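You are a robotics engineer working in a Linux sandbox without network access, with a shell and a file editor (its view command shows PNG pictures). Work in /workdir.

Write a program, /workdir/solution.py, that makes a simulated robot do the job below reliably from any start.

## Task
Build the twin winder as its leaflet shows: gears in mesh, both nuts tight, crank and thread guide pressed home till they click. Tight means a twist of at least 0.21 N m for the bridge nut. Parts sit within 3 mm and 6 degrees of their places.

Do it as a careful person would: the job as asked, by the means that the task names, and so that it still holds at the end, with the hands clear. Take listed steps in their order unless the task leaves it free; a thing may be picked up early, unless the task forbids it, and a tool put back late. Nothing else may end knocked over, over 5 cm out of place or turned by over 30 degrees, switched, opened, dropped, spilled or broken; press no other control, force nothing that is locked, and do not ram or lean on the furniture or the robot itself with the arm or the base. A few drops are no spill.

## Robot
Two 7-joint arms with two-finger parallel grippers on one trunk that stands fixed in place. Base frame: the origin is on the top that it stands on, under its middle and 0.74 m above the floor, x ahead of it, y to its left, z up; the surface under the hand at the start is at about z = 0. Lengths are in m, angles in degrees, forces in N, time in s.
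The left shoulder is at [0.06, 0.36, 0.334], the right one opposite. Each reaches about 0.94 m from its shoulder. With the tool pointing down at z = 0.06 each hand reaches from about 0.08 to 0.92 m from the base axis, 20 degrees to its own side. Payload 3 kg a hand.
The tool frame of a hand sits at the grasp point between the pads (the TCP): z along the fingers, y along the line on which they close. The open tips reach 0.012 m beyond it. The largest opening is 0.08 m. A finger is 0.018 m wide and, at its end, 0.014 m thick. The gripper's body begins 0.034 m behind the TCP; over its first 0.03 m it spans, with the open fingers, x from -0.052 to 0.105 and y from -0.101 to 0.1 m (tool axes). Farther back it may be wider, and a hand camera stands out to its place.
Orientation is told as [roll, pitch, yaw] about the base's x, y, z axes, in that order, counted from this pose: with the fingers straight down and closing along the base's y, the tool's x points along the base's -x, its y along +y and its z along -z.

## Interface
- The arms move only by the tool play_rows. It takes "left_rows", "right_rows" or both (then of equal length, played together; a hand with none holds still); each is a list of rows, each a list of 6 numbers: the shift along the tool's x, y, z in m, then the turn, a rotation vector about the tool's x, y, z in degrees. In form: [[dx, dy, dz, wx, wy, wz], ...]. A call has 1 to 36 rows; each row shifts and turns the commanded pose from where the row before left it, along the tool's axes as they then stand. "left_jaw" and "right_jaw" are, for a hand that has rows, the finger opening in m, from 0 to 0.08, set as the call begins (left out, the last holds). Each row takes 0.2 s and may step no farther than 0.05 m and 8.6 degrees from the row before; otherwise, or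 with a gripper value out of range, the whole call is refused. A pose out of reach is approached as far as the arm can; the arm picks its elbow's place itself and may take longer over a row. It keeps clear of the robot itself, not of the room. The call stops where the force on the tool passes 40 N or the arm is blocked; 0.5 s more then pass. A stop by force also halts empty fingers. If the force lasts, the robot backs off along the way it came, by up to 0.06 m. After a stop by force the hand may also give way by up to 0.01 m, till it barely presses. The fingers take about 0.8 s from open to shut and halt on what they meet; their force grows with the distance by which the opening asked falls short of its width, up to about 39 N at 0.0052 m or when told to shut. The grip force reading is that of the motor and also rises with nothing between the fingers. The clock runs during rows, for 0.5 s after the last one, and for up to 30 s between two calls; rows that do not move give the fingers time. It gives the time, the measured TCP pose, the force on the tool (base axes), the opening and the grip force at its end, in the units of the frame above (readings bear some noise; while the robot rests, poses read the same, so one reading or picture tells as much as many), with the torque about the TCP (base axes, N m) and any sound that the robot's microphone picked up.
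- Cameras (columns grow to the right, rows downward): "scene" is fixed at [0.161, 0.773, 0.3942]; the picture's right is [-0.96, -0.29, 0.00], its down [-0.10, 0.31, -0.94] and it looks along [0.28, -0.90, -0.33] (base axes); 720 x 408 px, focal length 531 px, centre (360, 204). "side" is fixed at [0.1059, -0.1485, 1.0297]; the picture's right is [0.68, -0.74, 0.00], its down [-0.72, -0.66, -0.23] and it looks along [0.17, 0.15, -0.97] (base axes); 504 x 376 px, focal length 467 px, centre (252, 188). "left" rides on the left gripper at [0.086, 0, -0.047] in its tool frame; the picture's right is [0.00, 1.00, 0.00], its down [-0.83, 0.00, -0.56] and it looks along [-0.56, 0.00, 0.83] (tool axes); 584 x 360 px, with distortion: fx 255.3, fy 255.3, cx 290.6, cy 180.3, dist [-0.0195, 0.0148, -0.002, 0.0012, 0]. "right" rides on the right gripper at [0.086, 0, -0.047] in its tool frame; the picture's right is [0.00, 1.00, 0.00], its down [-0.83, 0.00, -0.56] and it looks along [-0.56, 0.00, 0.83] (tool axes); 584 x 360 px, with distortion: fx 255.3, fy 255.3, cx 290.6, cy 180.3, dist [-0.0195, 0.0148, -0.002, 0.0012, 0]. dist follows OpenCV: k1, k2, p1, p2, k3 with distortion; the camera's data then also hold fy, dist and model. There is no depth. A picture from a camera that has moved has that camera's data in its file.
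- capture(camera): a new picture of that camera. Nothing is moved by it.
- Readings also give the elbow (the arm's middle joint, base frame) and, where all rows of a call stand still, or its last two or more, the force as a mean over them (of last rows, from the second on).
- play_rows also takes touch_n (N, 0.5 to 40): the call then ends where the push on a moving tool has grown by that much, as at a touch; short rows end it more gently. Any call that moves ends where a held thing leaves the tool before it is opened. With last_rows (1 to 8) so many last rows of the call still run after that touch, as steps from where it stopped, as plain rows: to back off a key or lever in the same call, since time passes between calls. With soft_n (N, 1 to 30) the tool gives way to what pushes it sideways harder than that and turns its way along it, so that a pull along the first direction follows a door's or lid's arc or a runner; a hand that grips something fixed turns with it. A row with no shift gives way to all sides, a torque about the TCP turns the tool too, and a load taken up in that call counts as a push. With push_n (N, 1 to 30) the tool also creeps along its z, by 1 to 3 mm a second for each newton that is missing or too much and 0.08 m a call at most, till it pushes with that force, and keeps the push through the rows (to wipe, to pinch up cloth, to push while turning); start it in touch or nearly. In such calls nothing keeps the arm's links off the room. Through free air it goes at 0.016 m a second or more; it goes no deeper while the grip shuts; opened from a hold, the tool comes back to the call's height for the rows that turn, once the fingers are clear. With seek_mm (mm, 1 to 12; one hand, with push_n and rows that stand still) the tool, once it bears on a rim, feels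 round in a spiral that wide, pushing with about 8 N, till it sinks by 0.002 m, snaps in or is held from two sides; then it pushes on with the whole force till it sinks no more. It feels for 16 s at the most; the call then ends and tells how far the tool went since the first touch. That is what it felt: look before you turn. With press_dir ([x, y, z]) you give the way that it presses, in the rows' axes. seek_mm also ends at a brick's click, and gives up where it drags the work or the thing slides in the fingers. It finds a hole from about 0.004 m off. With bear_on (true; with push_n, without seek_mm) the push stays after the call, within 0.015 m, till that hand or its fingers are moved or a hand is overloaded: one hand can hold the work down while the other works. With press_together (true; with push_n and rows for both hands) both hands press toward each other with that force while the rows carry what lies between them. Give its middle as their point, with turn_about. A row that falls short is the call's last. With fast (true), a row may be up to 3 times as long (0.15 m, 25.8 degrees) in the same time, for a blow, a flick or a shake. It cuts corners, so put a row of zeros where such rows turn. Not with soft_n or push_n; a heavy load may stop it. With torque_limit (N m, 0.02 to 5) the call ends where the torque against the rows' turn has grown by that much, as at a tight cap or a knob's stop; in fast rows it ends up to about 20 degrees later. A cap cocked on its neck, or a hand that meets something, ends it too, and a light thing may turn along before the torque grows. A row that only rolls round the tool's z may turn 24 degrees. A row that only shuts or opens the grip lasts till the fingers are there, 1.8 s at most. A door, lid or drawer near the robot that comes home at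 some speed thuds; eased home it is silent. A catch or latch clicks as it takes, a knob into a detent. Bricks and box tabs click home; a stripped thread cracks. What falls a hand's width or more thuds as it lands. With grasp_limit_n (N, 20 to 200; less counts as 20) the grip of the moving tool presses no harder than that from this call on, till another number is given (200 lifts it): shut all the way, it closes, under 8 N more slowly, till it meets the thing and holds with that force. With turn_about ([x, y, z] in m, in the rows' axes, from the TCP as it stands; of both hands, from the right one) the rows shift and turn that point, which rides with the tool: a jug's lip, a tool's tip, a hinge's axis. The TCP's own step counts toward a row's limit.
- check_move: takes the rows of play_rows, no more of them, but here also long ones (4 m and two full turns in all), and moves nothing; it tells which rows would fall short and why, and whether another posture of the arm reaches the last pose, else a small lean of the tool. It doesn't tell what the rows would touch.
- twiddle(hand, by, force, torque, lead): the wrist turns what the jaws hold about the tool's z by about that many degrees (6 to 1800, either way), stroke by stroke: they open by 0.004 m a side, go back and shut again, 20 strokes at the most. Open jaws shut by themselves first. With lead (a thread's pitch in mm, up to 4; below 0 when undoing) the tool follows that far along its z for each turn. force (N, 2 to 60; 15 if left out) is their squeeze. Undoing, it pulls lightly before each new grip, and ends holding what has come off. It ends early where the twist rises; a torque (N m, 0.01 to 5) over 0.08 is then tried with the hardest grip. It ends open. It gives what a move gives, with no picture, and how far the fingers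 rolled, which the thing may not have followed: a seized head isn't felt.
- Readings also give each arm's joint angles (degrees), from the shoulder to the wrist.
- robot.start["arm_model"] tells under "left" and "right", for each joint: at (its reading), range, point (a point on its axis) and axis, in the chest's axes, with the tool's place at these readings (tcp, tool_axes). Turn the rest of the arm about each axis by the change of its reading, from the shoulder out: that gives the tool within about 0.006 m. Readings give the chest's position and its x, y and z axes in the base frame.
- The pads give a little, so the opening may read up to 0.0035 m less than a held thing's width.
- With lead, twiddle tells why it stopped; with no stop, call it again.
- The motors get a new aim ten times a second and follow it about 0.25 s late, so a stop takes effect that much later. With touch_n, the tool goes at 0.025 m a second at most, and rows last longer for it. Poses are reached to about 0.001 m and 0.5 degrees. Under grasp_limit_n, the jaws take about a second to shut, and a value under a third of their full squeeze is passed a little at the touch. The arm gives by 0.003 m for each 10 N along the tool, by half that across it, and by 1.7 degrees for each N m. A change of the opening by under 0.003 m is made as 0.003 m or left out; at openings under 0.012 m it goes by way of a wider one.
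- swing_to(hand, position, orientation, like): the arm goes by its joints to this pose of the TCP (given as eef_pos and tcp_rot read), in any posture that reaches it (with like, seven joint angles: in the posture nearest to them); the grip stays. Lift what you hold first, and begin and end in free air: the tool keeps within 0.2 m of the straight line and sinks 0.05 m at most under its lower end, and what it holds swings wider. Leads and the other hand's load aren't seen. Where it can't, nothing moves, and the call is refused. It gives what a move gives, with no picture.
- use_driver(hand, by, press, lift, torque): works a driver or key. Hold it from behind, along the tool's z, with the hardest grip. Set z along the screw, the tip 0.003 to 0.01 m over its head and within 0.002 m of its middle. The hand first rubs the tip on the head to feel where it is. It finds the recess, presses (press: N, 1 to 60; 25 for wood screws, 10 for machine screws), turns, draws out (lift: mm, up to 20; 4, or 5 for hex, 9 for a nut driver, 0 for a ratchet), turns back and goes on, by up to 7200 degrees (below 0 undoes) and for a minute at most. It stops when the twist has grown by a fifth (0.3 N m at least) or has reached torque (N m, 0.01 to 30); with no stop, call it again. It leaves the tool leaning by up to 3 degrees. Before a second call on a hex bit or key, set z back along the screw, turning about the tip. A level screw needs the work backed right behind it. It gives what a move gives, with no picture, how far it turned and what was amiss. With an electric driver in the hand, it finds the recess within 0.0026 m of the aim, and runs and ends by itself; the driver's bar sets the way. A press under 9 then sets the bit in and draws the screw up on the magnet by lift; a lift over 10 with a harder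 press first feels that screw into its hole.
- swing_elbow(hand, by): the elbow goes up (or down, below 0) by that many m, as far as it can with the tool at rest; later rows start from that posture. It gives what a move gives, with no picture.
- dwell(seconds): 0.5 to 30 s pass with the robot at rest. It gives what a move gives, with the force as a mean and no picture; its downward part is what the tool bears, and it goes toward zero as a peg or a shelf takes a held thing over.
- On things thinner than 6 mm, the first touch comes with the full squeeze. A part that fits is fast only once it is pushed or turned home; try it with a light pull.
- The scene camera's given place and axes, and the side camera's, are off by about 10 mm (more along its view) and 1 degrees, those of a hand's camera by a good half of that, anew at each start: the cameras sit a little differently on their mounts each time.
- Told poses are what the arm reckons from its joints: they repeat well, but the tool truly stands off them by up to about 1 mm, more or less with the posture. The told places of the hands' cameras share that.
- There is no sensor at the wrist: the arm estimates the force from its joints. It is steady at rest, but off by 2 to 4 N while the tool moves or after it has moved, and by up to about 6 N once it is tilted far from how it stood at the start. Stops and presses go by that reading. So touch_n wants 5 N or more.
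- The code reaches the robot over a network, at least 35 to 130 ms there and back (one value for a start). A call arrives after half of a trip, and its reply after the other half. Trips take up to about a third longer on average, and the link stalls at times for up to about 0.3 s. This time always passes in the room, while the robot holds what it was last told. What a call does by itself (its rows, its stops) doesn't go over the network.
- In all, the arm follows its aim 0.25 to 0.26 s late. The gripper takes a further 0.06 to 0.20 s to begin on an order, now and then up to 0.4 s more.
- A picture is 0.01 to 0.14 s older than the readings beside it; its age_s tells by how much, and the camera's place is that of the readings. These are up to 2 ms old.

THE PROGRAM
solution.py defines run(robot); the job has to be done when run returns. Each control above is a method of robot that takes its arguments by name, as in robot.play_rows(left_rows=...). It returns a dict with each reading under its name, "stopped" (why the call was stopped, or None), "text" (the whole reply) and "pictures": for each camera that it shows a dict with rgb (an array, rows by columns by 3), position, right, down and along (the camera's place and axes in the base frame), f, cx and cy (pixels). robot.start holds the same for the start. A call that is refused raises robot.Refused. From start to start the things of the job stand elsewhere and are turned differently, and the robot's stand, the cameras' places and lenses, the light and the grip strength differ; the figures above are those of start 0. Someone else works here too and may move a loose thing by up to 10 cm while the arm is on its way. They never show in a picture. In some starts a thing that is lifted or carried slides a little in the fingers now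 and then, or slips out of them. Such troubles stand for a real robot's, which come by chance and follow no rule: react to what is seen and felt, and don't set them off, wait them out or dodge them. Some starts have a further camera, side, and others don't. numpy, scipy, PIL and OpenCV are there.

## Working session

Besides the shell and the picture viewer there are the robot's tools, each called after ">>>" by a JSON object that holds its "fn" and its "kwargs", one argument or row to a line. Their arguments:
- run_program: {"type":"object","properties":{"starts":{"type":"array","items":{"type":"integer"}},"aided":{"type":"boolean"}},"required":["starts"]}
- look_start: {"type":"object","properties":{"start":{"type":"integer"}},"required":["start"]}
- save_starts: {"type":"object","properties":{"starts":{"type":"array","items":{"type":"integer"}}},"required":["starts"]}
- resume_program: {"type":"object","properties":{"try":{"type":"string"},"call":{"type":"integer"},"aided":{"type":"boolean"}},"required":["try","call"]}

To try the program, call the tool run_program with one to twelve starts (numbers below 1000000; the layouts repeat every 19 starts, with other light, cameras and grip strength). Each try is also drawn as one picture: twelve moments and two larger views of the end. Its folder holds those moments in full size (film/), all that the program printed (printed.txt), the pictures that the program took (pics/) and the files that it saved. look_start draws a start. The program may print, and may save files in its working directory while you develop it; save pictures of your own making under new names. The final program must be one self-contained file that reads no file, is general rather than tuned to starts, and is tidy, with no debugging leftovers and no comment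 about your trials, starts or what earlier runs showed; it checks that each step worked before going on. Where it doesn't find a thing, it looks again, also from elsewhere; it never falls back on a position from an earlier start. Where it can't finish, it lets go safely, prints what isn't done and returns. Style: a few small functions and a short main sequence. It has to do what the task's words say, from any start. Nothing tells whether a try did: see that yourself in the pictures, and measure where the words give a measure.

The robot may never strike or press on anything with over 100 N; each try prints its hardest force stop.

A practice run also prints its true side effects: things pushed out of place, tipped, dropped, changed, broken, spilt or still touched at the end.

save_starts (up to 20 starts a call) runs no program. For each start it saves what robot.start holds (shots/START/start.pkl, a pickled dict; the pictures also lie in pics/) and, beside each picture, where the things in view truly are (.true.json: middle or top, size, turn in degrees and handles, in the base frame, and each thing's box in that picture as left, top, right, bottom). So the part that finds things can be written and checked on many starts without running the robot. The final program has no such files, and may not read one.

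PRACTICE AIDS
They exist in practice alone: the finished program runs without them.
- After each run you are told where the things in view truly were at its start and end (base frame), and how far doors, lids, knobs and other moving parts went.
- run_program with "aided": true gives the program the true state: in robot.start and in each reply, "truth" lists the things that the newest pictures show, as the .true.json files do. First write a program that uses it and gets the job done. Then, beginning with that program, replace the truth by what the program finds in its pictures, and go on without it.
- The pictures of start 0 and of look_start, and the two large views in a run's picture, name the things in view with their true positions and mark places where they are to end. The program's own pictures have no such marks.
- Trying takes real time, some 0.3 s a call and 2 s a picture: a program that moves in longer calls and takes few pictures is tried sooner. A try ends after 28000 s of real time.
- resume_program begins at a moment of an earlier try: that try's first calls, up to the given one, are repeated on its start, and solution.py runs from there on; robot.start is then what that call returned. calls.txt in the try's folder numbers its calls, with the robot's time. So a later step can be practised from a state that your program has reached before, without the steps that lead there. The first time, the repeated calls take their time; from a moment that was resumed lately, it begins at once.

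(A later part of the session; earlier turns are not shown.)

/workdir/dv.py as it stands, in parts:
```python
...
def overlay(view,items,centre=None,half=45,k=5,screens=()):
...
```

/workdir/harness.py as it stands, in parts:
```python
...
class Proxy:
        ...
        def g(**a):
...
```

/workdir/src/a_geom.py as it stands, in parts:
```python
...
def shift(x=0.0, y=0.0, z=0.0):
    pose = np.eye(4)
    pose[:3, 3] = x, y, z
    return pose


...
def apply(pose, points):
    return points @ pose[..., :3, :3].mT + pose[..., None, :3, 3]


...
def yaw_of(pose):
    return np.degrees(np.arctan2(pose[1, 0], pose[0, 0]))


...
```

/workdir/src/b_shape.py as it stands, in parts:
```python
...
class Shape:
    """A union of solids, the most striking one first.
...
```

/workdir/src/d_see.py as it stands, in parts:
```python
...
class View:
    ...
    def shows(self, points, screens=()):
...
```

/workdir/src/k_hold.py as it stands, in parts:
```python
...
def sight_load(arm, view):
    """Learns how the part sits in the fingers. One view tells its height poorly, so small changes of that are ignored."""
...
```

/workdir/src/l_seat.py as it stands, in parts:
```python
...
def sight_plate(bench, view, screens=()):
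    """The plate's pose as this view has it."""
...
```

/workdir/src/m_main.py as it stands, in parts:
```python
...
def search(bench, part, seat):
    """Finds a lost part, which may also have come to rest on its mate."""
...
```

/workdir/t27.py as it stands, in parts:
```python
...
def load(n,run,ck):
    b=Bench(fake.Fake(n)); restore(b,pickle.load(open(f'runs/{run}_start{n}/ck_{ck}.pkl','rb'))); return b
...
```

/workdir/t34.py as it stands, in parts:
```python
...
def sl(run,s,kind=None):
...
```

```bash
cd /workdir && for r in 026 034; do ./ins $r all | python3 -c "
import sys
for l in sys.stdin:
    a=l.split(' ',1); print(a[0], [x.strip().replace('guide/','') for x in a[1].split(';') if 'guide' in x])"; done; ./lg 42 034 | awk '/CHECKPOINT/{n++} n>=13' | grep -A45 "does not go in" | cut -c1-150 | head -60
```

```text
026_start19 ['97 e0.2 0.8']
026_start24 []
026_start26 ['82 e0.5 0.4']
026_start27 ['90 e0.7 9.0', '90 e1.1 8.8', '90 e0.4 9.1', '90 e0.9 9.1', '90 e0.1 9.2', '90 e0.2 8.8', '90 e0.3 9.1', '90 e0.3 9.0', '90 e0.6 9.2', '90 e1.2 9.1', '90 e0.9 8.9', '90 e0.9 9.1', '90 e0.1 9.3', '90 e0.4 8.9', '90 e0.5 9.1', '0 e0.6 0.2']
026_start28 ['82 e0.4 3.4 3.3', '97 e1.1 0.8']
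026_start29 ['82 e0.4 1.0']
026_start30 []
026_start31 ['82 e0.4 0.6']
026_start32 ['82 e0.3 -2.6']
026_start33 ['97 e0.7 -2.0']
026_start34 ['97 e0.3 -0.4']
026_start37 ['82 e0.9 9.5', '82 e1.0 9.5', '82 e0.4 9.6', '82 e0.5 9.5', '82 e0.6 9.4', '82 e0.9 9.3', '82 e0.9 9.6', '82 e0.8 9.3', '82 e0.1 9.7', '82 e1.1 9.1', '82 e1.3 9.4', '82 e0.5 9.4', '82 e0.6 9.5', '82 e0.8 9.2', '82 e0.9 9.6', '82 e0.8 8.2', '82 e0.8 8.3', '82 e0.2 8.4', '82 e0.6 8.1', '82 e1.1 8.0', '82 e0.6 7.8', '82 e1.2 8.1', '82 e0.7 7.9', '82 e0.8 8.0', '82 e0.9 7.8', '82 e0.8 7.7', '82 e0.5 7.6', '82 e0.4 7.7', '82 e0.7 7.6', '82 e0.4 7.2 6.9', '82 e0.5 1.4']
034_start35 []
034_start36 ['82 e0.9 1.2']
034_start39 ['82 e0.3 2.3']
034_start40 ['82 e0.5 8.8', '82 e0.9 0.3']
034_start41 ['90 e0.5 8.6', '90 e0.1 8.6', '90 e0.3 8.7', '90 e0.7 8.5', '90 e0.6 8.5', '90 e1.1 8.5', '90 e0.6 8.7', '90 e0.9 8.4', '90 e0.6 8.3', '90 e0.7 8.3', '90 e1.1 8.3', '90 e1.1 8.2', '90 e0.5 8.3', '90 e0.7 8.2', '90 e0.4 8.1', '0 e0.6 0.7']
034_start42 ['82 e0.5 9.3', '82 e0.7 9.6', '82 e0.7 9.5', '82 e0.5 9.5', '82 e0.4 9.3', '82 e0.2 9.3', '82 e0.6 9.1', '82 e1.0 9.1', '82 e0.5 9.1', '82 e1.0 8.9', '82 e0.2 8.5', '82 e0.5 8.9', '82 e0.1 8.7', '82 e0.4 8.6', '82 e0.8 8.4']
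034_start43 ['89 e1.2 7.8', '89 e0.3 0.4']
034_start44 ['22 e0.6 2.0']
034_start45 ['90 e0.4 0.9']
034_start46 ['90 e0.5 1.2']
034_start47 ['82 e0.5 -1.3']
034_start49 ['97 e0.5 1.6']
SETBACK the guide does not go in
 #475 t1180.4 w3028 play_ r [376.1 55. 174. ] F [0.5, -1.4, -2.1] gap 16.8 
 #476 t1185.4 w3035 swing r [334.5 294.5 174.4] F [-1.4, -1.7, 0.4] gap 16.8 
 #477 t1187.3 w3038 play_ r [333.6 293.3 102.5] F [-1.5, -1.6, 1.1] gap 16.8 
 #478 t1191.4 w3045 play_ r {touch_n: 5} [332.8 293.9 58.5] F [0.3, -0.6, 0.4] gap 16.8 STOP 17: touch
 #479 t1192.4 w3049 play_ r {right_jaw: 0.025} [332.8 293.9 58.4] F [0.5, -0.5, -0.1] gap 24.9 
 #480 t1194.3 w3056 play_ r [326.7 284.3 173.9] F [0.0, -0.7, 0.4] gap 24.9 
 #481 t1197.1 w3058 swing r [368.6 282.1 223.9] F [0.1, -0.6, -0.6] gap 24.9 
 #483 t1199.9 w3061 swing r [326.5 257.6 224.1] F [3.0, 0.3, 0.4] gap 24.9 
 #485 t1201.3 w3062 swing r [314.5 262.2 223.5] F [-0.3, 1.1, -0.3] gap 24.9 
 #487 t1203.8 w3065 swing r [338.7 292.4 227.9] F [-0.2, -0.5, 1.7] gap 24.9 
 #489 t1210.8 w3070 swing r [340.2 332. 224.2] F [0.8, -1.0, 0.3] gap 24.9 
 #491 t1212.7 w3071 swing r [362.3 319.2 223.6] F [-0.7, -0.8, 0.4] gap 24.9 
 #493 t1217.5 w3078 swing r [368.6 282.4 173.5] F [0.9, -0.7, -1.7] gap 24.9 
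 #495 t1219.9 w3080 swing r [340.1 257.8 174. ] F [1.2, -0.3, -0.4] gap 24.9 
 #497 t1221.7 w3081 swing r [314.7 262.6 173.8] F [1.1, -0.4, -0.6] gap 24.9 
 #499 t1224.1 w3084 swing r [339.4 293. 177.9] F [-1.9, -1.9, -0.6] gap 24.9 
 #501 t1231.0 w3089 swing r [339.6 331.3 173.5] F [1.3, -1.5, 1.3] gap 24.9 
 #503 t1232.9 w3090 swing r [362. 318.9 173.8] F [-1.9, -1.2, -0.4] gap 24.9 
on mate 0.09 [-0.39 -0.14 0. ] 3
 #505 t1241.6 w3102 swing r [375.2 -32.5 165.1] F [-0.4, -1.3, -2.1] gap 24.9 
 #507 t1244.0 w3104 swing r [346.4 -56.8 164.9] F [2.4, 1.5, 0.9] gap 24.9 
 #509 t1246.2 w3106 swing r [311.3 -43.5 164.7] F [2.7, -0.6, -0.4] gap 24.9 
 #511 t1248.5 w3108 swing r [304.6 -7.6 164.4] F [-0.3, -1.1, 0.3] gap 24.9 
 #513 t1250.4 w3110 swing r [321.3 12.3 164.3] F [-2.0, -0.8, -0.6] gap 24.9 
 #515 t1257.7 w3115 swing r [368.6 4.3 164.4] F [-1.9, -3.1, 2.6] gap 24.9 
 #517 t1260.5 w3118 swing r [286.7 15.9 209.4] F [0.2, -1.6, -0.8] gap 24.9 
 #519 t1262.2 w3119 swing r [225.7 143.2 209. ] F [2.9, -1.1, 0.9] gap 24.9 
 #521 t1264.3 w3121 swing r [369.8 127.4 209.4] F [0.6, -1.8, 1.0] gap 24.9 
 #523 t1266.1 w3123 swing r [363.5 -84.8 210.1] F [1.6, -1.2, -0.3] gap 24.9 
 #525 t1268.0 w3125 swing r [ 419.4 -284.8 225.3] F [0.2, -0.8, 1.3] gap 24.9 
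 #527 t1270.9 w3128 swing r [ 397.4 -266.2 242.9] F [2.0, 1.4, 1.7] gap 24.9 
 #529 t1278.5 w3133 swing r [ 417.7 -464.3 179.7] F [0.5, 0.1, -0.2] gap 24.9 
 #531 t1280.6 w3135 swing r [ 356.8 -210.6 205.4] F [2.2, -2.1, 1.3] gap 24.9 
 #533 t1282.2 w3137 swing r [ 410.3 -319.5 205.8] F [-0.1, -0.5, 2.2] gap 24.9 
 #535 t1286.4 w3140 swing r [ 209.8 -771.2 231.5] F [-1.2, -1.2, 2.2] gap 24.9 
 #536 t1289.9 w3143 swing l [532.9 386.2 221.9] F [3.3, 1.0, 1.7] gap 16.8 
 #537 t1292.8 w3145 swing l [285.8 -95.4 209.4] F [2.5, 1.3, 0.1] gap 16.8 
 #539 t1294.3 w3146 swing l [ 241.2 -205.3 242. ] F [2.5, 1.2, 1.4] gap 16.8 
 #541 t1296.5 w3148 swing l [ 369.7 -207. 209.1] F [0.0, 1.8, 1.0] gap 16.8 
 #543 t1298.6 w3150 swing l [363.1 4.4 209.8] F [1.4, 1.9, -1.3] gap 16.8 
 #545 t1300.5 w3152 swing l [419.4 205.1 225.2] F [0.6, 1.7, 1.8] gap 16.8 
 #547 t1303.2 w3154 swing l [360.3 201.8 209.2] F [0.5, -0.1, 1.1] gap 16.8 
 #549 t1310.8 w3160 swing l [417.1 336.1 179.6] F [1.5, 1.4, 0.3] gap 16.8 
 #551 t1312.6 w3162 swing l [326.8 135.3 179.1] F [0.7, 0.8, 1.3] gap 16.8 
 #553 t1314.3 w3164 swing l [386.7 220.1 179.1] F [2.5, 0.8, 0.5] gap 16.8 
```

```bash
cd /workdir && ls runs/034_start42 | tr '\n' ' '; ls runs/034_start42/film; cat dv.py
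```

```text
calls.txt ck_118.pkl ck_137.pkl ck_156.pkl ck_171.pkl ck_186.pkl ck_201.pkl ck_222.pkl ck_243.pkl ck_261.pkl ck_276.pkl ck_353.pkl ck_390.pkl ck_91.pkl film film.png log.txt m101.jpg m105.jpg m109.jpg m122.jpg m128.jpg m141.jpg m147.jpg m160.jpg m166.jpg m175.jpg m181.jpg m190.jpg m196.jpg m208.jpg m216.jpg m229.jpg m235.jpg m247.jpg m253.jpg m265.jpg m271.jpg m280.jpg m300.jpg m306.jpg m310.jpg m314.jpg m318.jpg m322.jpg m326.jpg m357.jpg m363.jpg m395.jpg m407.jpg m416.jpg m420.jpg m424.jpg m428.jpg m432.jpg m436.jpg m440.jpg m444.jpg m448.jpg m452.jpg m456.jpg m460.jpg m464.jpg m468.jpg m472.jpg m570.jpg m77.jpg m83.jpg m95.jpg pics printed.txt sl_101.pkl sl_105.pkl sl_109.pkl sl_128.pkl sl_147.pkl sl_166.pkl sl_181.pkl sl_196.pkl sl_216.pkl sl_235.pkl sl_253.pkl sl_271.pkl sl_306.pkl sl_310.pkl sl_314.pkl sl_318.pkl sl_322.pkl sl_326.pkl sl_363.pkl sl_399.pkl sl_416.pkl sl_420.pkl sl_424.pkl sl_428.pkl sl_432.pkl sl_436.pkl sl_440.pkl sl_444.pkl sl_448.pkl sl_452.pkl sl_456.pkl sl_460.pkl sl_464.pkl sl_468.pkl sl_472.pkl sl_83.pkl solution.py survey.pkl 00_0s.png
01_38s.png
02_95s.png
03_188s.png
04_268s.png
05_372s.png
06_569s.png
07_889s.png
08_1140s.png
09_1345s.png
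10_1658s.png
11_1841s.png
import glob,pickle,time,json,sys
exec(''.join(open(f).read() for f in sorted(glob.glob('/workdir/src/*.py'))))
from dev0 import loadpics,sheet,rect,proj
np.set_printoptions(precision=2,suppress=True,linewidth=170)
def overlay(view,items,centre=None,half=45,k=5,screens=()):
    if centre is None: x0=y0=0; im=view.rgb
    else:
        c=view.project(np.array([centre],float))[0]; x0,y0=int(c[0])-half,int(c[1])-half
        im=cv2.warpAffine(view.rgb,np.float32([[1,0,-x0],[0,1,-y0]]),(2*half,2*half))
    im=cv2.resize(im,None,fx=k,fy=k,interpolation=cv2.INTER_CUBIC)
    for shape,pose in items:
        for u,v in outline_in(view,shape,pose,screens)[1]:
            cv2.circle(im,(int(round((u-x0+.5)*k-.5)),int(round((v-y0+.5)*k-.5))),1 if k>2 else 0,(0,255,255),-1)
    return im
def edgescore(shape,views,pose):
    s=[]
    for v in views:
        _,px,n,_=outline_in(v,shape,pose)
        if len(px):
            g=norm(sample(v.log,(px+.6*n)[None])-sample(v.log,(px-.6*n)[None]),axis=-1)[0]; s.append(np.sqrt(g))
    return np.concatenate(s).mean()
_logf=None
def log(*a):
    global _logf
    import os
    if '/runs/' in os.getcwd():
        if _logf is None or _logf.name!=os.getcwd()+'/log.txt': _logf=open(os.getcwd()+'/log.txt','a')
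        print(*a,file=_logf,flush=True)
    else: print(*a)
def P(T): return np.r_[T[:3,3],rotvec(T)].round(2)
def shot(b,v,items,screens=()):
    cv2.imwrite(f'm{b.robot.n}.jpg',overlay(v,items,k=2,screens=screens)[...,::-1],[cv2.IMWRITE_JPEG_QUALITY,92])
def keep(arm,v):
    pickle.dump(dict(jpg=cv2.imencode('.png',v.rgb)[1],lens=v.lens,pose=v.pose,tool=arm.tool,in_hand=arm.in_hand,kind=arm.load.kind,gap=arm.gap,side=arm.side),open(f'sl_{arm.robot.n}.pkl','wb'))
```

```bash
cd /workdir && cat t34.py; python3 -c "
import cv2,numpy as np
a=[cv2.imread(f'runs/034_start42/m{n}.jpg')[120:520,380:800] for n in (407,416,420,472)]
cv2.imwrite('v/a.png',cv2.resize(np.vstack([np.hstack(a[:2]),np.hstack(a[2:])]),None,fx=1.4,fy=1.4))"
```

```text
from harness import *
def sl(run,s,kind=None):
    out=[]
    pal={a['side']:a['palette'] for a in pickle.load(open(f'cache/survey{s}.pkl','rb'))['arms']}
    for f in sorted(glob.glob(f'runs/{run}_start{s}/sl_*.pkl'),key=lambda f:int(re.search(r'sl_(\d+)',f)[1])):
        d=pickle.load(open(f,'rb'))
        if kind and kind not in d['kind']: continue
        v=View.__new__(View); v.rgb=cv2.imdecode(d.pop('jpg'),1); v.lens=d['lens']; v.pose=d['pose']; v.size=v.rgb.shape[1::-1]; v.palette=pal[d['side']]
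        v.log=np.log(cv2.GaussianBlur(v.rgb.astype(np.float32),(0,0),.6)+40); v.screens=[(fingers(round(d['gap'])),d['tool'])]
        d['view']=v; d['n']=int(re.search(r'sl_(\d+)',f)[1]); d['shape']=SHAPES[d['kind']]; out.append(d)
    return out
def show(d,pose=None,half=55,k=3):
    pose=d['tool']@d['in_hand'] if pose is None else pose
    return overlay(d['view'],[(d['shape'],pose)],middle_of(d['shape'],d['tool']@d['in_hand']),half,k)
if __name__=='__main__':
    A=sl('026',27,'guide'); B=sl('026',37,'guide'); C=sl('026',28,'guide')
    print([d['n'] for d in A],[d['n'] for d in B],[d['n'] for d in C])
    ims=[show(d,half=75,k=3)[:,90:-90] for d in (A[1],A[-1],B[2],B[18],C[1])]
    cv2.imwrite('v/a.png',np.hstack(ims)[...,::-1])
```

View /workdir/v/a.png

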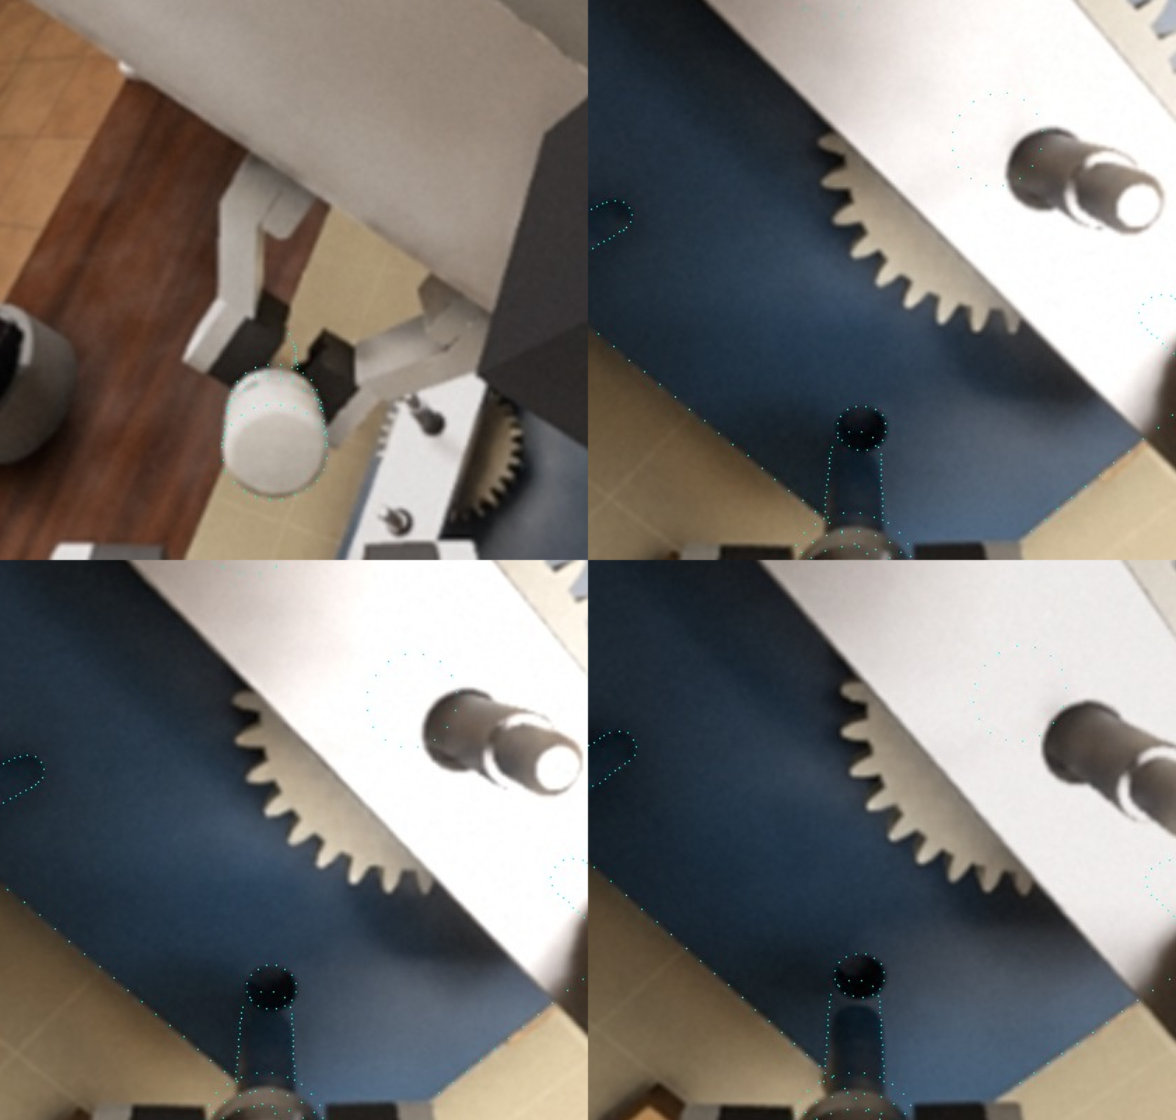

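```bash
cd /workdir && export OMP_NUM_THREADS=1 OPENBLAS_NUM_THREADS=1 && cat > t40.py <<'E'
from t34 import *
rows=[]
for run,s in (('034',42),('034',41),('026',27),('026',37),('034',40),('034',43),('034',45),('034',46),('034',47),('034',49)):
    A=sl(run,s,'guide'); A=[d for d in A if d['tool'][2,3]<110]
    d=A[0]; v=copy.copy(d['view']); 
    v.rgb=(255*np.clip(v.rgb/150,0,1)**.6).astype(np.uint8)
    pose=d['tool']@d['in_hand']
    im=overlay(v,[(d['shape'],pose)],apply(pose,np.array([[0,0,22.]]))[0],65,4)[:,120:-120]
    rows.append(im); print(run,s,d['n'],P(d['in_hand']@FLIP))
cv2.imwrite('v/a.png',np.vstack([np.hstack(rows[:5]),np.hstack(rows[5:])])[...,::-1])
E
python3 t40.py
```

```text
034 42 416 [-12.22  -0.01  47.96  -4.08 -14.73  29.53]
034 41 377 [ -0.08  -0.32  49.18   0.31  -0.13 164.87]
026 27 449 [ -0.04  -0.31  52.83  -0.39  -0.05 165.07]
026 37 405 [  -0.56   -0.09   52.64    0.4     0.24 -179.97]
034 40 392 [  -0.2    -0.11   48.92   -0.05    0.06 -179.96]
034 43 414 [  0.13   0.02  47.23   0.2    0.04 -30.01]
034 45 394 [-0.3  -0.01 48.59 -0.16 -0.07 14.83]
034 46 530 [  0.09   0.1   48.91   0.33   0.02 -74.89]
034 47 393 [ -0.33  -0.05  49.08  -0.21  -0.14 165.17]
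034 49 491 [ 0.13 -0.34 48.98  0.04  0.2   0.3 ]
```

View /workdir/v/a.png

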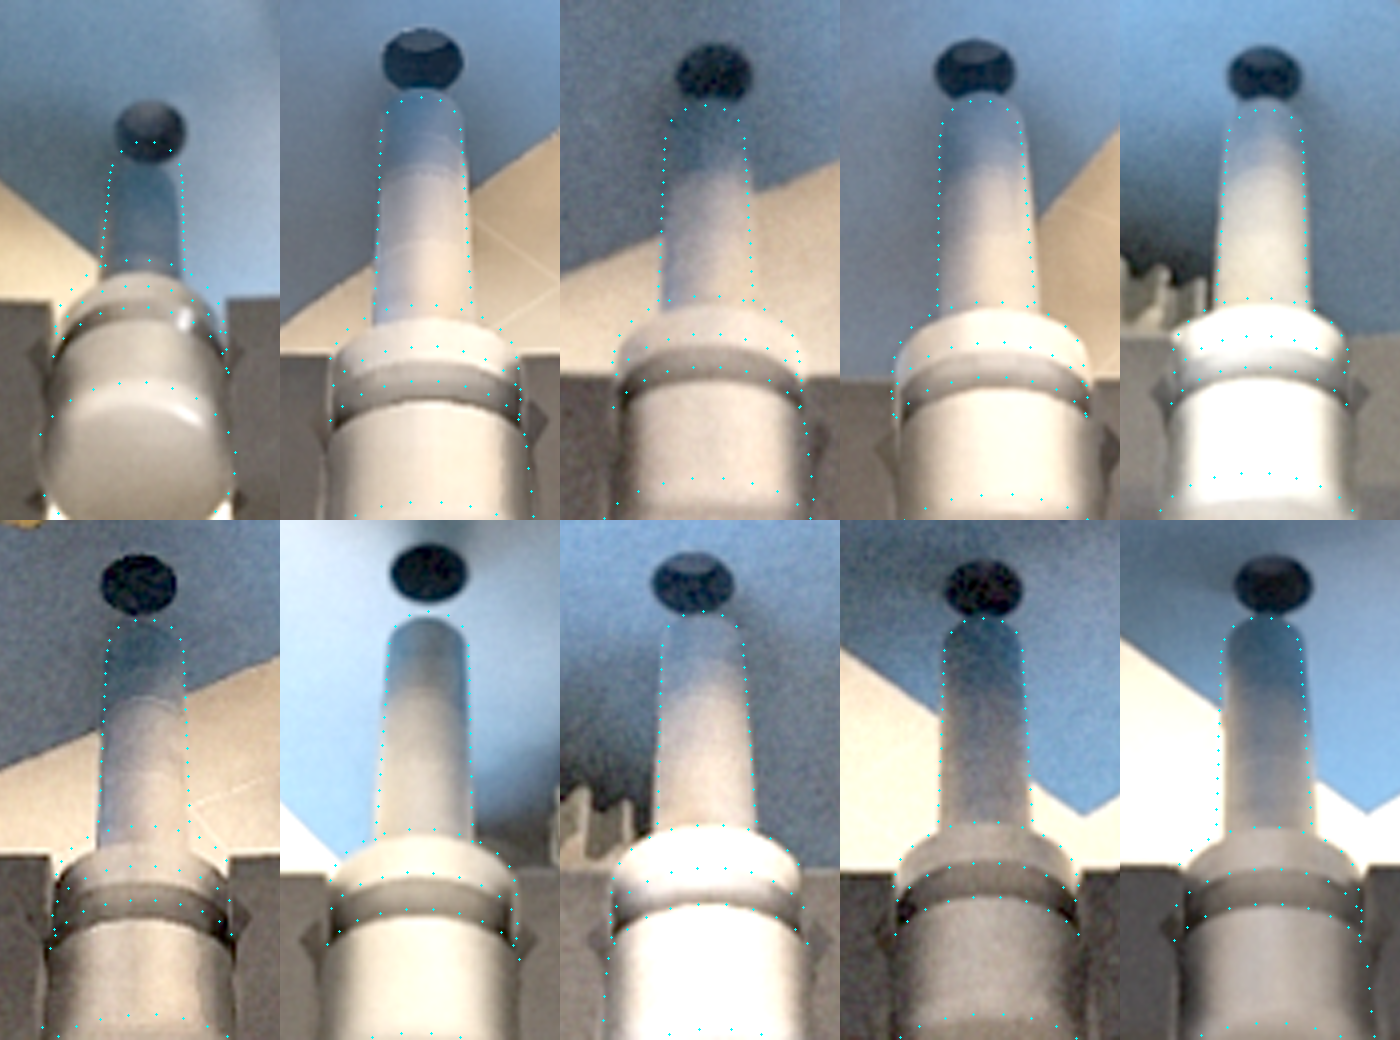

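```bash
cd /workdir && export OMP_NUM_THREADS=1 OPENBLAS_NUM_THREADS=1 && cat > t40.py <<'E'
from t34 import *
import types,dv
rows=[]
dv.keep=lambda *a:0
for run,s in (('034',42),('034',41),('026',27),('026',37),('034',40)):
    A=sl(run,s,'guide'); A=[d for d in A if d['tool'][2,3]<110]
    ck=max(n for n in (int(re.search(r'ck_(\d+)',f)[1]) for f in glob.glob(f'runs/{run}_start{s}/ck_*')) if n<A[0]['n'])
    st=pickle.load(open(f'runs/{run}_start{s}/ck_{ck}.pkl','rb'))
    b=types.SimpleNamespace(plate=st['plate'],things=lambda:[0,0,0]+[(SHAPES[p['kind']],p['pose']) for p in st['parts'] if p['fitted']])
    col=[]
    for d in (A[0],A[min(6,len(A)-1)]):
        v=copy.copy(d['view']); 
        arm=types.SimpleNamespace(tool=d['tool'],in_hand=d['in_hand'],load=types.SimpleNamespace(shape=d['shape']))
        print(run,s,d['n'],P(d['in_hand']@FLIP))
        sight_load(arm,v); pose=d['tool']@arm.in_hand
        pl=sight_plate(b,v,[(d['shape'],pose)])
        print('   tip over hole',(inv(pl)@pose)[:3,3]-[38,75,25],'tilt',(inv(pl)@pose)[:2,2]*57.3, 'yaw',yaw_of(inv(pl)@v.pose))
        v.rgb=(255*np.clip(v.rgb/150,0,1)**.6).astype(np.uint8)
        col.append(overlay(v,[(d['shape'],pose),(PLATE,pl)],apply(pose,np.array([[0,0,20.]]))[0],55,5)[:,135:-135])
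    rows.append(np.vstack(col))
cv2.imwrite('v/a.png',np.hstack(rows)[...,::-1])
E
python3 t40.py
```

```text
034 42 416 [-12.22  -0.01  47.96  -4.08 -14.73  29.53]
  free [ 0.57 -0.14  0.13  0.33  0.62  0.79]
  hand [ 1.05 -0.2   0.    0.11  0.1   1.03] 0.46
  plate [-0.46  0.79 -0.13]
   tip over hole [ 0.12 -1.35 12.34] tilt [-0.08  0.35] yaw 134.14874447653636
034 42 440 [ -9.45  -0.63  48.3   -2.86 -13.09  32.59]
  free [ 0.72  0.38 -0.75  0.09  0.08  0.2 ]
  hand [ 0.05  0.37 -0.    0.03  0.15  0.24] 0.39
  plate [-0.75  0.74 -0.09]
   tip over hole [ 0.75 -0.53 12.28] tilt [0.09 0.29] yaw 136.95599348735973
034 41 377 [ -0.08  -0.32  49.18   0.31  -0.13 164.87]
  free [-1.17  0.25 -0.09 -0.14  0.32  0.  ]
  hand [-1.36  0.34 -0.   -0.05  0.16  0.  ] 0.52
  plate [-0.66  0.52 -0.08]
   tip over hole [ 2.09 -1.73 11.61] tilt [ 0.3  -0.35] yaw 44.97124839438549
034 41 401 [ -2.     0.28  49.19   1.79   0.33 164.91]
  free [ 1.05 -0.26 -0.62 -0.03  1.47  0.02]
  hand [ 0.54 -0.25 -0.    0.03  0.1  -0.01] 0.45
  plate [-0.53  0.32 -0.06]
   tip over hole [-1.34  0.19 11.85] tilt [-0.2  0. ] yaw 44.894351327573304
026 27 449 [ -0.04  -0.31  52.83  -0.39  -0.05 165.07]
  free [-0.45  0.45 -0.86 -0.2   0.65 -0.  ]
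  hand [-1.5   0.67 -0.   -0.04  0.25 -0.01] 0.46
  plate [-0.26  0.56 -0.09]
   tip over hole [ 1.58 -1.4  11.42] tilt [0.1  0.01] yaw 60.47790003419194
026 27 473 [  0.09  -0.34  52.84   1.76   0.27 165.05]
  free [ 0.27  0.04 -0.6  -0.15  0.59  0.03]
  hand [-0.38  0.09 -0.   -0.02  0.34  0.01] 0.53
  plate [-0.35  0.55 -0.09]
   tip over hole [ 0.33 -0.27 12.03] tilt [0.58 0.07] yaw 60.45996619148645
026 37 405 [  -0.56   -0.09   52.64    0.4     0.24 -179.97]
  free [ 0.52  0.33 -1.4  -0.19  1.45  0.02]
  hand [-1.03  0.61 -0.   -0.07  0.47  0.  ] 0.44
  plate [-0.73  0.14 -0.09]
   tip over hole [ 1.55 -0.28 11.57] tilt [ 0.28 -0.31] yaw 29.989043753786394
026 37 429 [  -0.67    0.86   52.66   -3.12   -0.13 -179.81]
  free [ 0.12 -0.25 -0.08 -0.13  0.53  0.05]
  hand [ 0.07 -0.21 -0.   -0.05  0.1   0.07] 0.27
  plate [-0.91  0.04 -0.06]
   tip over hole [ 0.35  1.17 12.09] tilt [ 0.39 -0.34] yaw 30.222918430441947
034 40 392 [  -0.2    -0.11   48.92   -0.05    0.06 -179.96]
  free [-0.31 -0.08 -0.5   0.11  2.56 -0.01]
  hand [-1.    0.14 -0.   -0.    0.45 -0.  ] 0.56
  plate [-0.49  0.43  0.02]
   tip over hole [-0.35 -0.96 12.64] tilt [-0.24 -0.3 ] yaw -44.963682462367935
034 40 396 [  -0.82    0.03   48.92   -0.76    0.06 -179.96]
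  free [-0.02 -0.03 -0.31  0.05  2.06 -0.01]
  hand [-0.36 -0.02 -0.   -0.03  0.47  0.01] 0.59
  plate [-0.48  0.56 -0.02]
   tip over hole [ 0.19 -0.6  12.14] tilt [-0.32 -0.18] yaw -44.930796470418436
```

View /workdir/v/a.png

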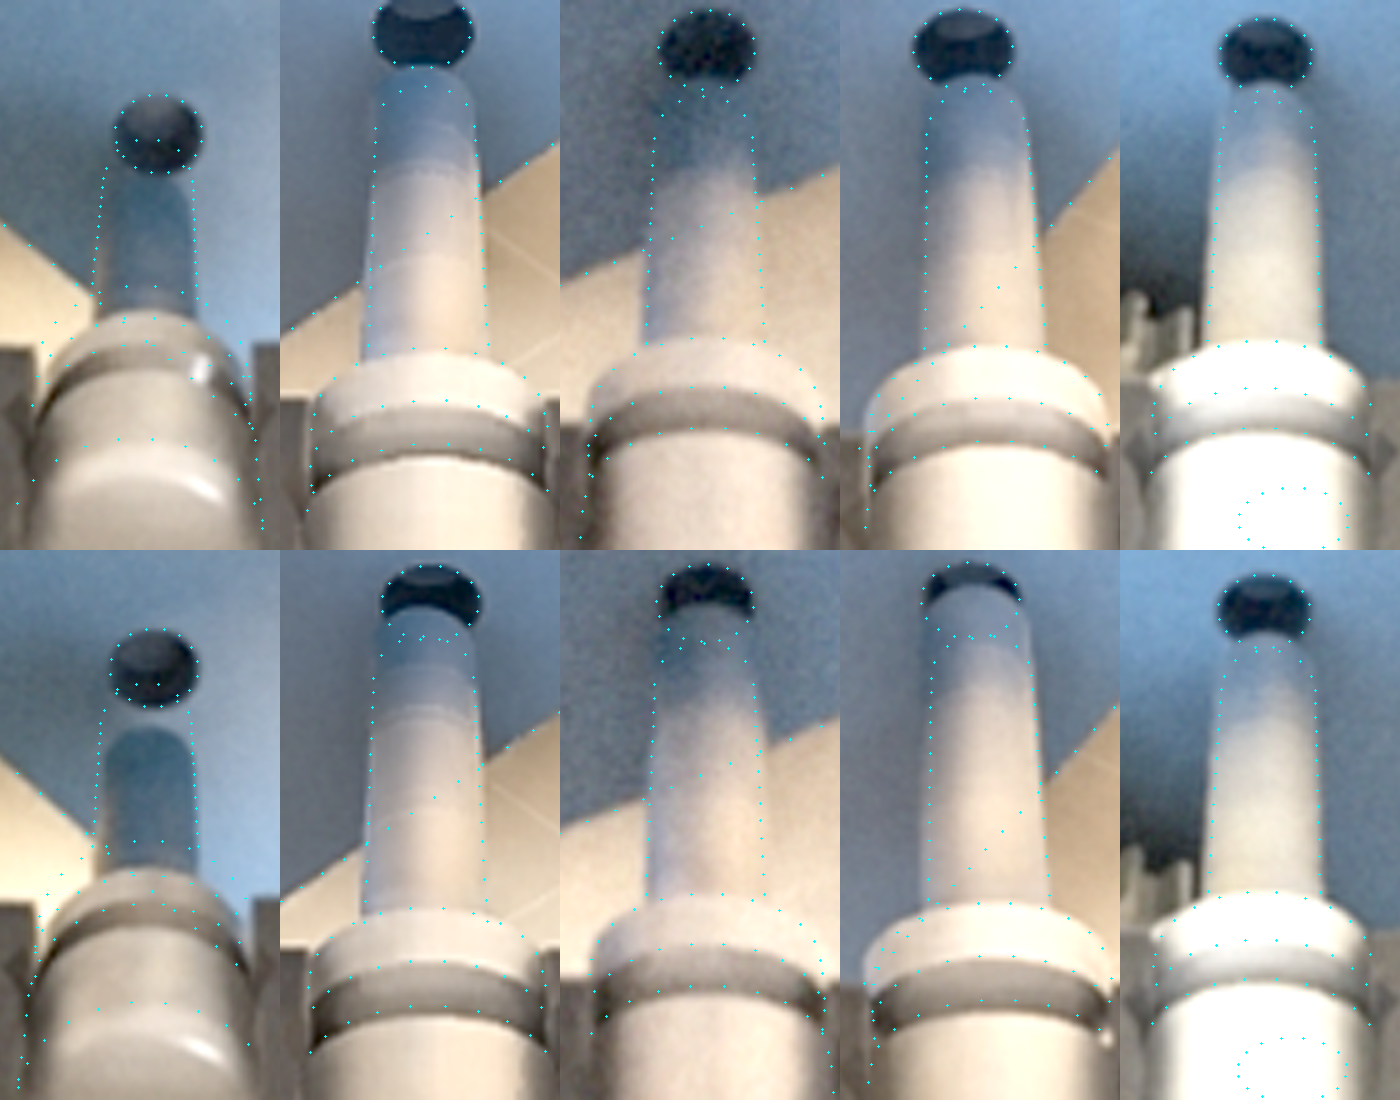

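```bash
cd /workdir && export OMP_NUM_THREADS=1 OPENBLAS_NUM_THREADS=1 && cat > t41.py <<'E'
from t34 import *
import types,dv
C=[]
for run,s in [('034',s) for s in (36,39,40,41,43,44,45,46,47,49)]:
    plate=pickle.load(open(f'cache/survey{s}.pkl','rb'))['plate']; pose=plate@shift(38,75,16)
    for d in sl(run,s):
        if d['kind'].split()[-1] in('reel','bobbin','crank') and d['view'].shows(apply(pose,np.array([[0,0,12.],[0,0,55]]))).all():
            v=d['view']; e=v.pose[:3,3]-apply(pose,np.array([[0,0,40.]]))[0]
            C.append((norm(e),s,d['n'],np.degrees(np.arccos(e[2]/norm(e))),v,pose))
C.sort(key=first)
pickle.dump([(c[:4],vars(c[4]),c[5]) for c in C[:0]],open('/tmp/g.pkl','wb'))
G=Shape(rod(9, 43, 52), rod(9, 35.3, 39.5), rod(7.5,39.5,43), rod(4.9, 0, 35.3))
ims=[]
for dist,s,n,sl_,v,pose in C[:8]:
    x=fit(G,[v],lambda x,_:shift(*x)@pose,[2,2],[4,3,2,2]); print(s,n,round(dist),round(sl_),x)
    ims.append(overlay(v,[(G,shift(*x)@pose)],apply(pose,np.array([[0,0,35.]]))[0],44,4))
cv2.imwrite('v/a.png',np.vstack([np.hstack(ims[:4]),np.hstack(ims[4:])])[...,::-1])
E
python3 t41.py
```

```text
45 440 108 14 [ 0.02 -0.01]
47 505 110 29 [-0.31  1.05]
45 477 110 29 [-0.25  0.17]
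40 465 112 16 [-0.21  0.5 ]
46 549 114 21 [-0.46  0.52]
47 453 121 27 [-0.25  0.75]
41 546 125 29 [-0.5  0.6]
47 415 133 29 [-0.41  0.53]
```

View /workdir/v/a.png

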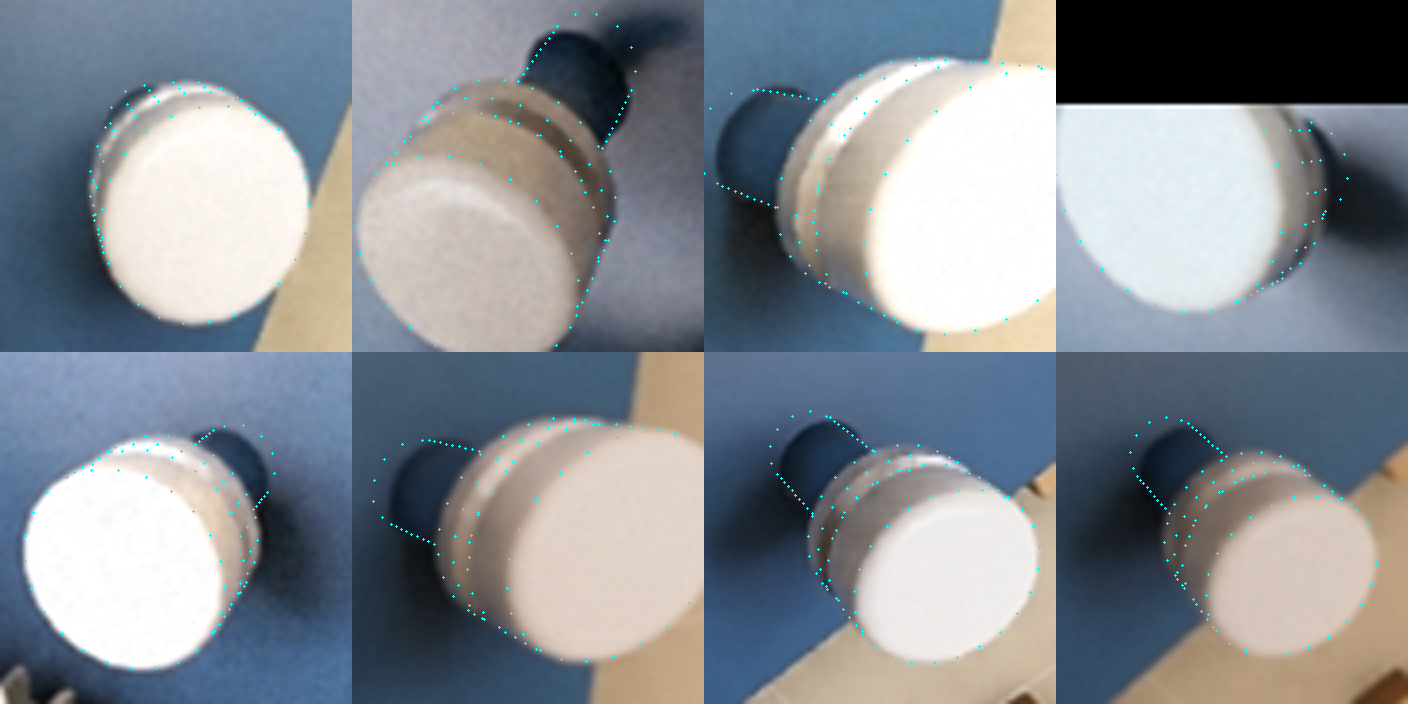

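```bash
cd /workdir && cat > tries <<'E'
#!/usr/bin/env python3
import sys,re,glob,collections
T=collections.defaultdict(list)
for r in sys.argv[1:]:
  for d in sorted(glob.glob(f'/workdir/runs/{r}_start*')):
    n=0;kind=None
    for l in list(open(d+'/log.txt'))+['plan x [ air']:
        if l.startswith('plan'):
            if n: T[kind].append((n,d.split('start')[1]))
            kind=l[5:l.index('[')].strip().replace('red ','').replace('green ','')+(' air' if ' air ' in l else ''); n=0
        if l.startswith('  want'): n+=1
for k,v in sorted(T.items()): print(k,len(v),'first try:',sum(n==1 for n,_ in v),[f'{n}@{s}' for n,s in v if n>1])
E
chmod +x tries; ./tries 026 034
```

```text
bar 21 first try: 20 ['2@28']
big gear 22 first try: 20 ['3@36', '7@44']
bobbin 39 first try: 39 []
bobbin air 1 first try: 1 []
bush 97 first try: 76 ['15@24', '15@24', '15@24', '15@24', '15@24', '15@24', '2@26', '3@26', '2@28', '15@30', '4@32', '3@32', '2@33', '2@34', '2@35', '2@39', '3@39', '2@41', '3@42', '2@43', '3@45']
bush air 2 first try: 2 []
crank 3 first try: 3 []
crank air 17 first try: 15 ['3@40', '2@46']
guide 3 first try: 3 []
guide air 23 first try: 16 ['15@27', '15@37', '15@37', '2@40', '15@41', '15@42', '2@43']
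idler gear 21 first try: 20 ['2@28']
idler gear air 1 first try: 1 []
nut 41 first try: 40 ['6@42']
nut air 1 first try: 1 []
reel 30 first try: 25 ['2@27', '3@28', '2@28', '3@33', '3@40']
reel air 10 first try: 7 ['4@31', '3@43', '3@44']
spacer 42 first try: 30 ['2@19', '3@28', '3@28', '3@29', '2@32', '2@33', '3@34', '3@34', '2@39', '2@40', '2@41', '3@43']
spacer air 2 first try: 1 ['2@46']
spindle gear 41 first try: 41 []
spindle gear air 3 first try: 3 []
```

```bash
cd /workdir && ./lg 42 034 | awk '/does not go in/{n++} n>=1' | grep -v "swing" | cut -c1-170 | head -40; ls runs/034_start42/pics | sed -n '1,3p;100,112p'; python3 -c "
import cv2,numpy as np
cv2.imwrite('v/a.png',cv2.imread(f'runs/034_start42/m570.jpg'))"
```

```text
SETBACK the guide does not go in
 #475 t1180.4 w3028 play_ r [376.1 55. 174. ] F [0.5, -1.4, -2.1] gap 16.8 
 #477 t1187.3 w3038 play_ r [333.6 293.3 102.5] F [-1.5, -1.6, 1.1] gap 16.8 
 #478 t1191.4 w3045 play_ r {touch_n: 5} [332.8 293.9 58.5] F [0.3, -0.6, 0.4] gap 16.8 STOP 17: touch
 #479 t1192.4 w3049 play_ r {right_jaw: 0.025} [332.8 293.9 58.4] F [0.5, -0.5, -0.1] gap 24.9 
 #480 t1194.3 w3056 play_ r [326.7 284.3 173.9] F [0.0, -0.7, 0.4] gap 24.9 
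on mate 0.09 [-0.39 -0.14 0. ] 3
on mate 0.09 [-0.06 0.57 0.01] 6
SETBACK the guide is not to be seen
on mate 0.1 [-0.26 -0.99 8.51] 4
found guide [ 291.93 -126.41 53.15 149. 57.47 -67.67] 0.7354331049443716
plan guide [ 292. -126. 53.] 133 air 0 2.8 left slant 1 135 at [-4. -1. 13.] 24 [ 64 11 0 129 2 39 -86]
 #569 t1347.4 w3202 play_ l {left_jaw: 0.024} [ 281.9 -132.2 84. ] F [2.3, 1.4, 0.9] gap 23.8 
 locate 0.13 [10.9 9.91 -0.21] [ 0.63 2.4 -0. ]
SETBACK the guide is not where it was
 #571 t1349.1 w3204 play_ l [ 282.6 -131.4 174.1] F [0.6, 1.1, 0.2] gap 23.8 
on mate 0.08 [ 0.26 0.83 -0. ] 4
on mate 0.09 [-0.02 0.38 0. ] 6
SETBACK the guide is not to be seen
on mate 0.08 [-0.09 0.19 -0.01] 3
on mate 0.09 [-0.64 0.81 0. ] 6
SETBACK the guide is not to be seen
on mate 0.07 [-0.47 0.71 0.01] 5
on mate 0.09 [-0.03 0.28 0.02] 6
SETBACK the guide is not to be seen
on mate 0.08 [ 0.03 0.76 -0. ] 3
on mate 0.09 [-0.4 0.64 0.01] 6
SETBACK the guide is not to be seen
on mate 0.07 [0.11 0.82 0. ] 4
on mate 0.09 [0.11 0.32 0. ] 6
SETBACK the guide is not to be seen
000_left.json
000_left.png
000_right.json
152_right.png
165_right.json
165_right.png
167_right.json
167_right.png
174_right.json
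174_right.png
186_right.json
186_right.png
188_right.json
188_right.png
195_right.json
195_right.png
```

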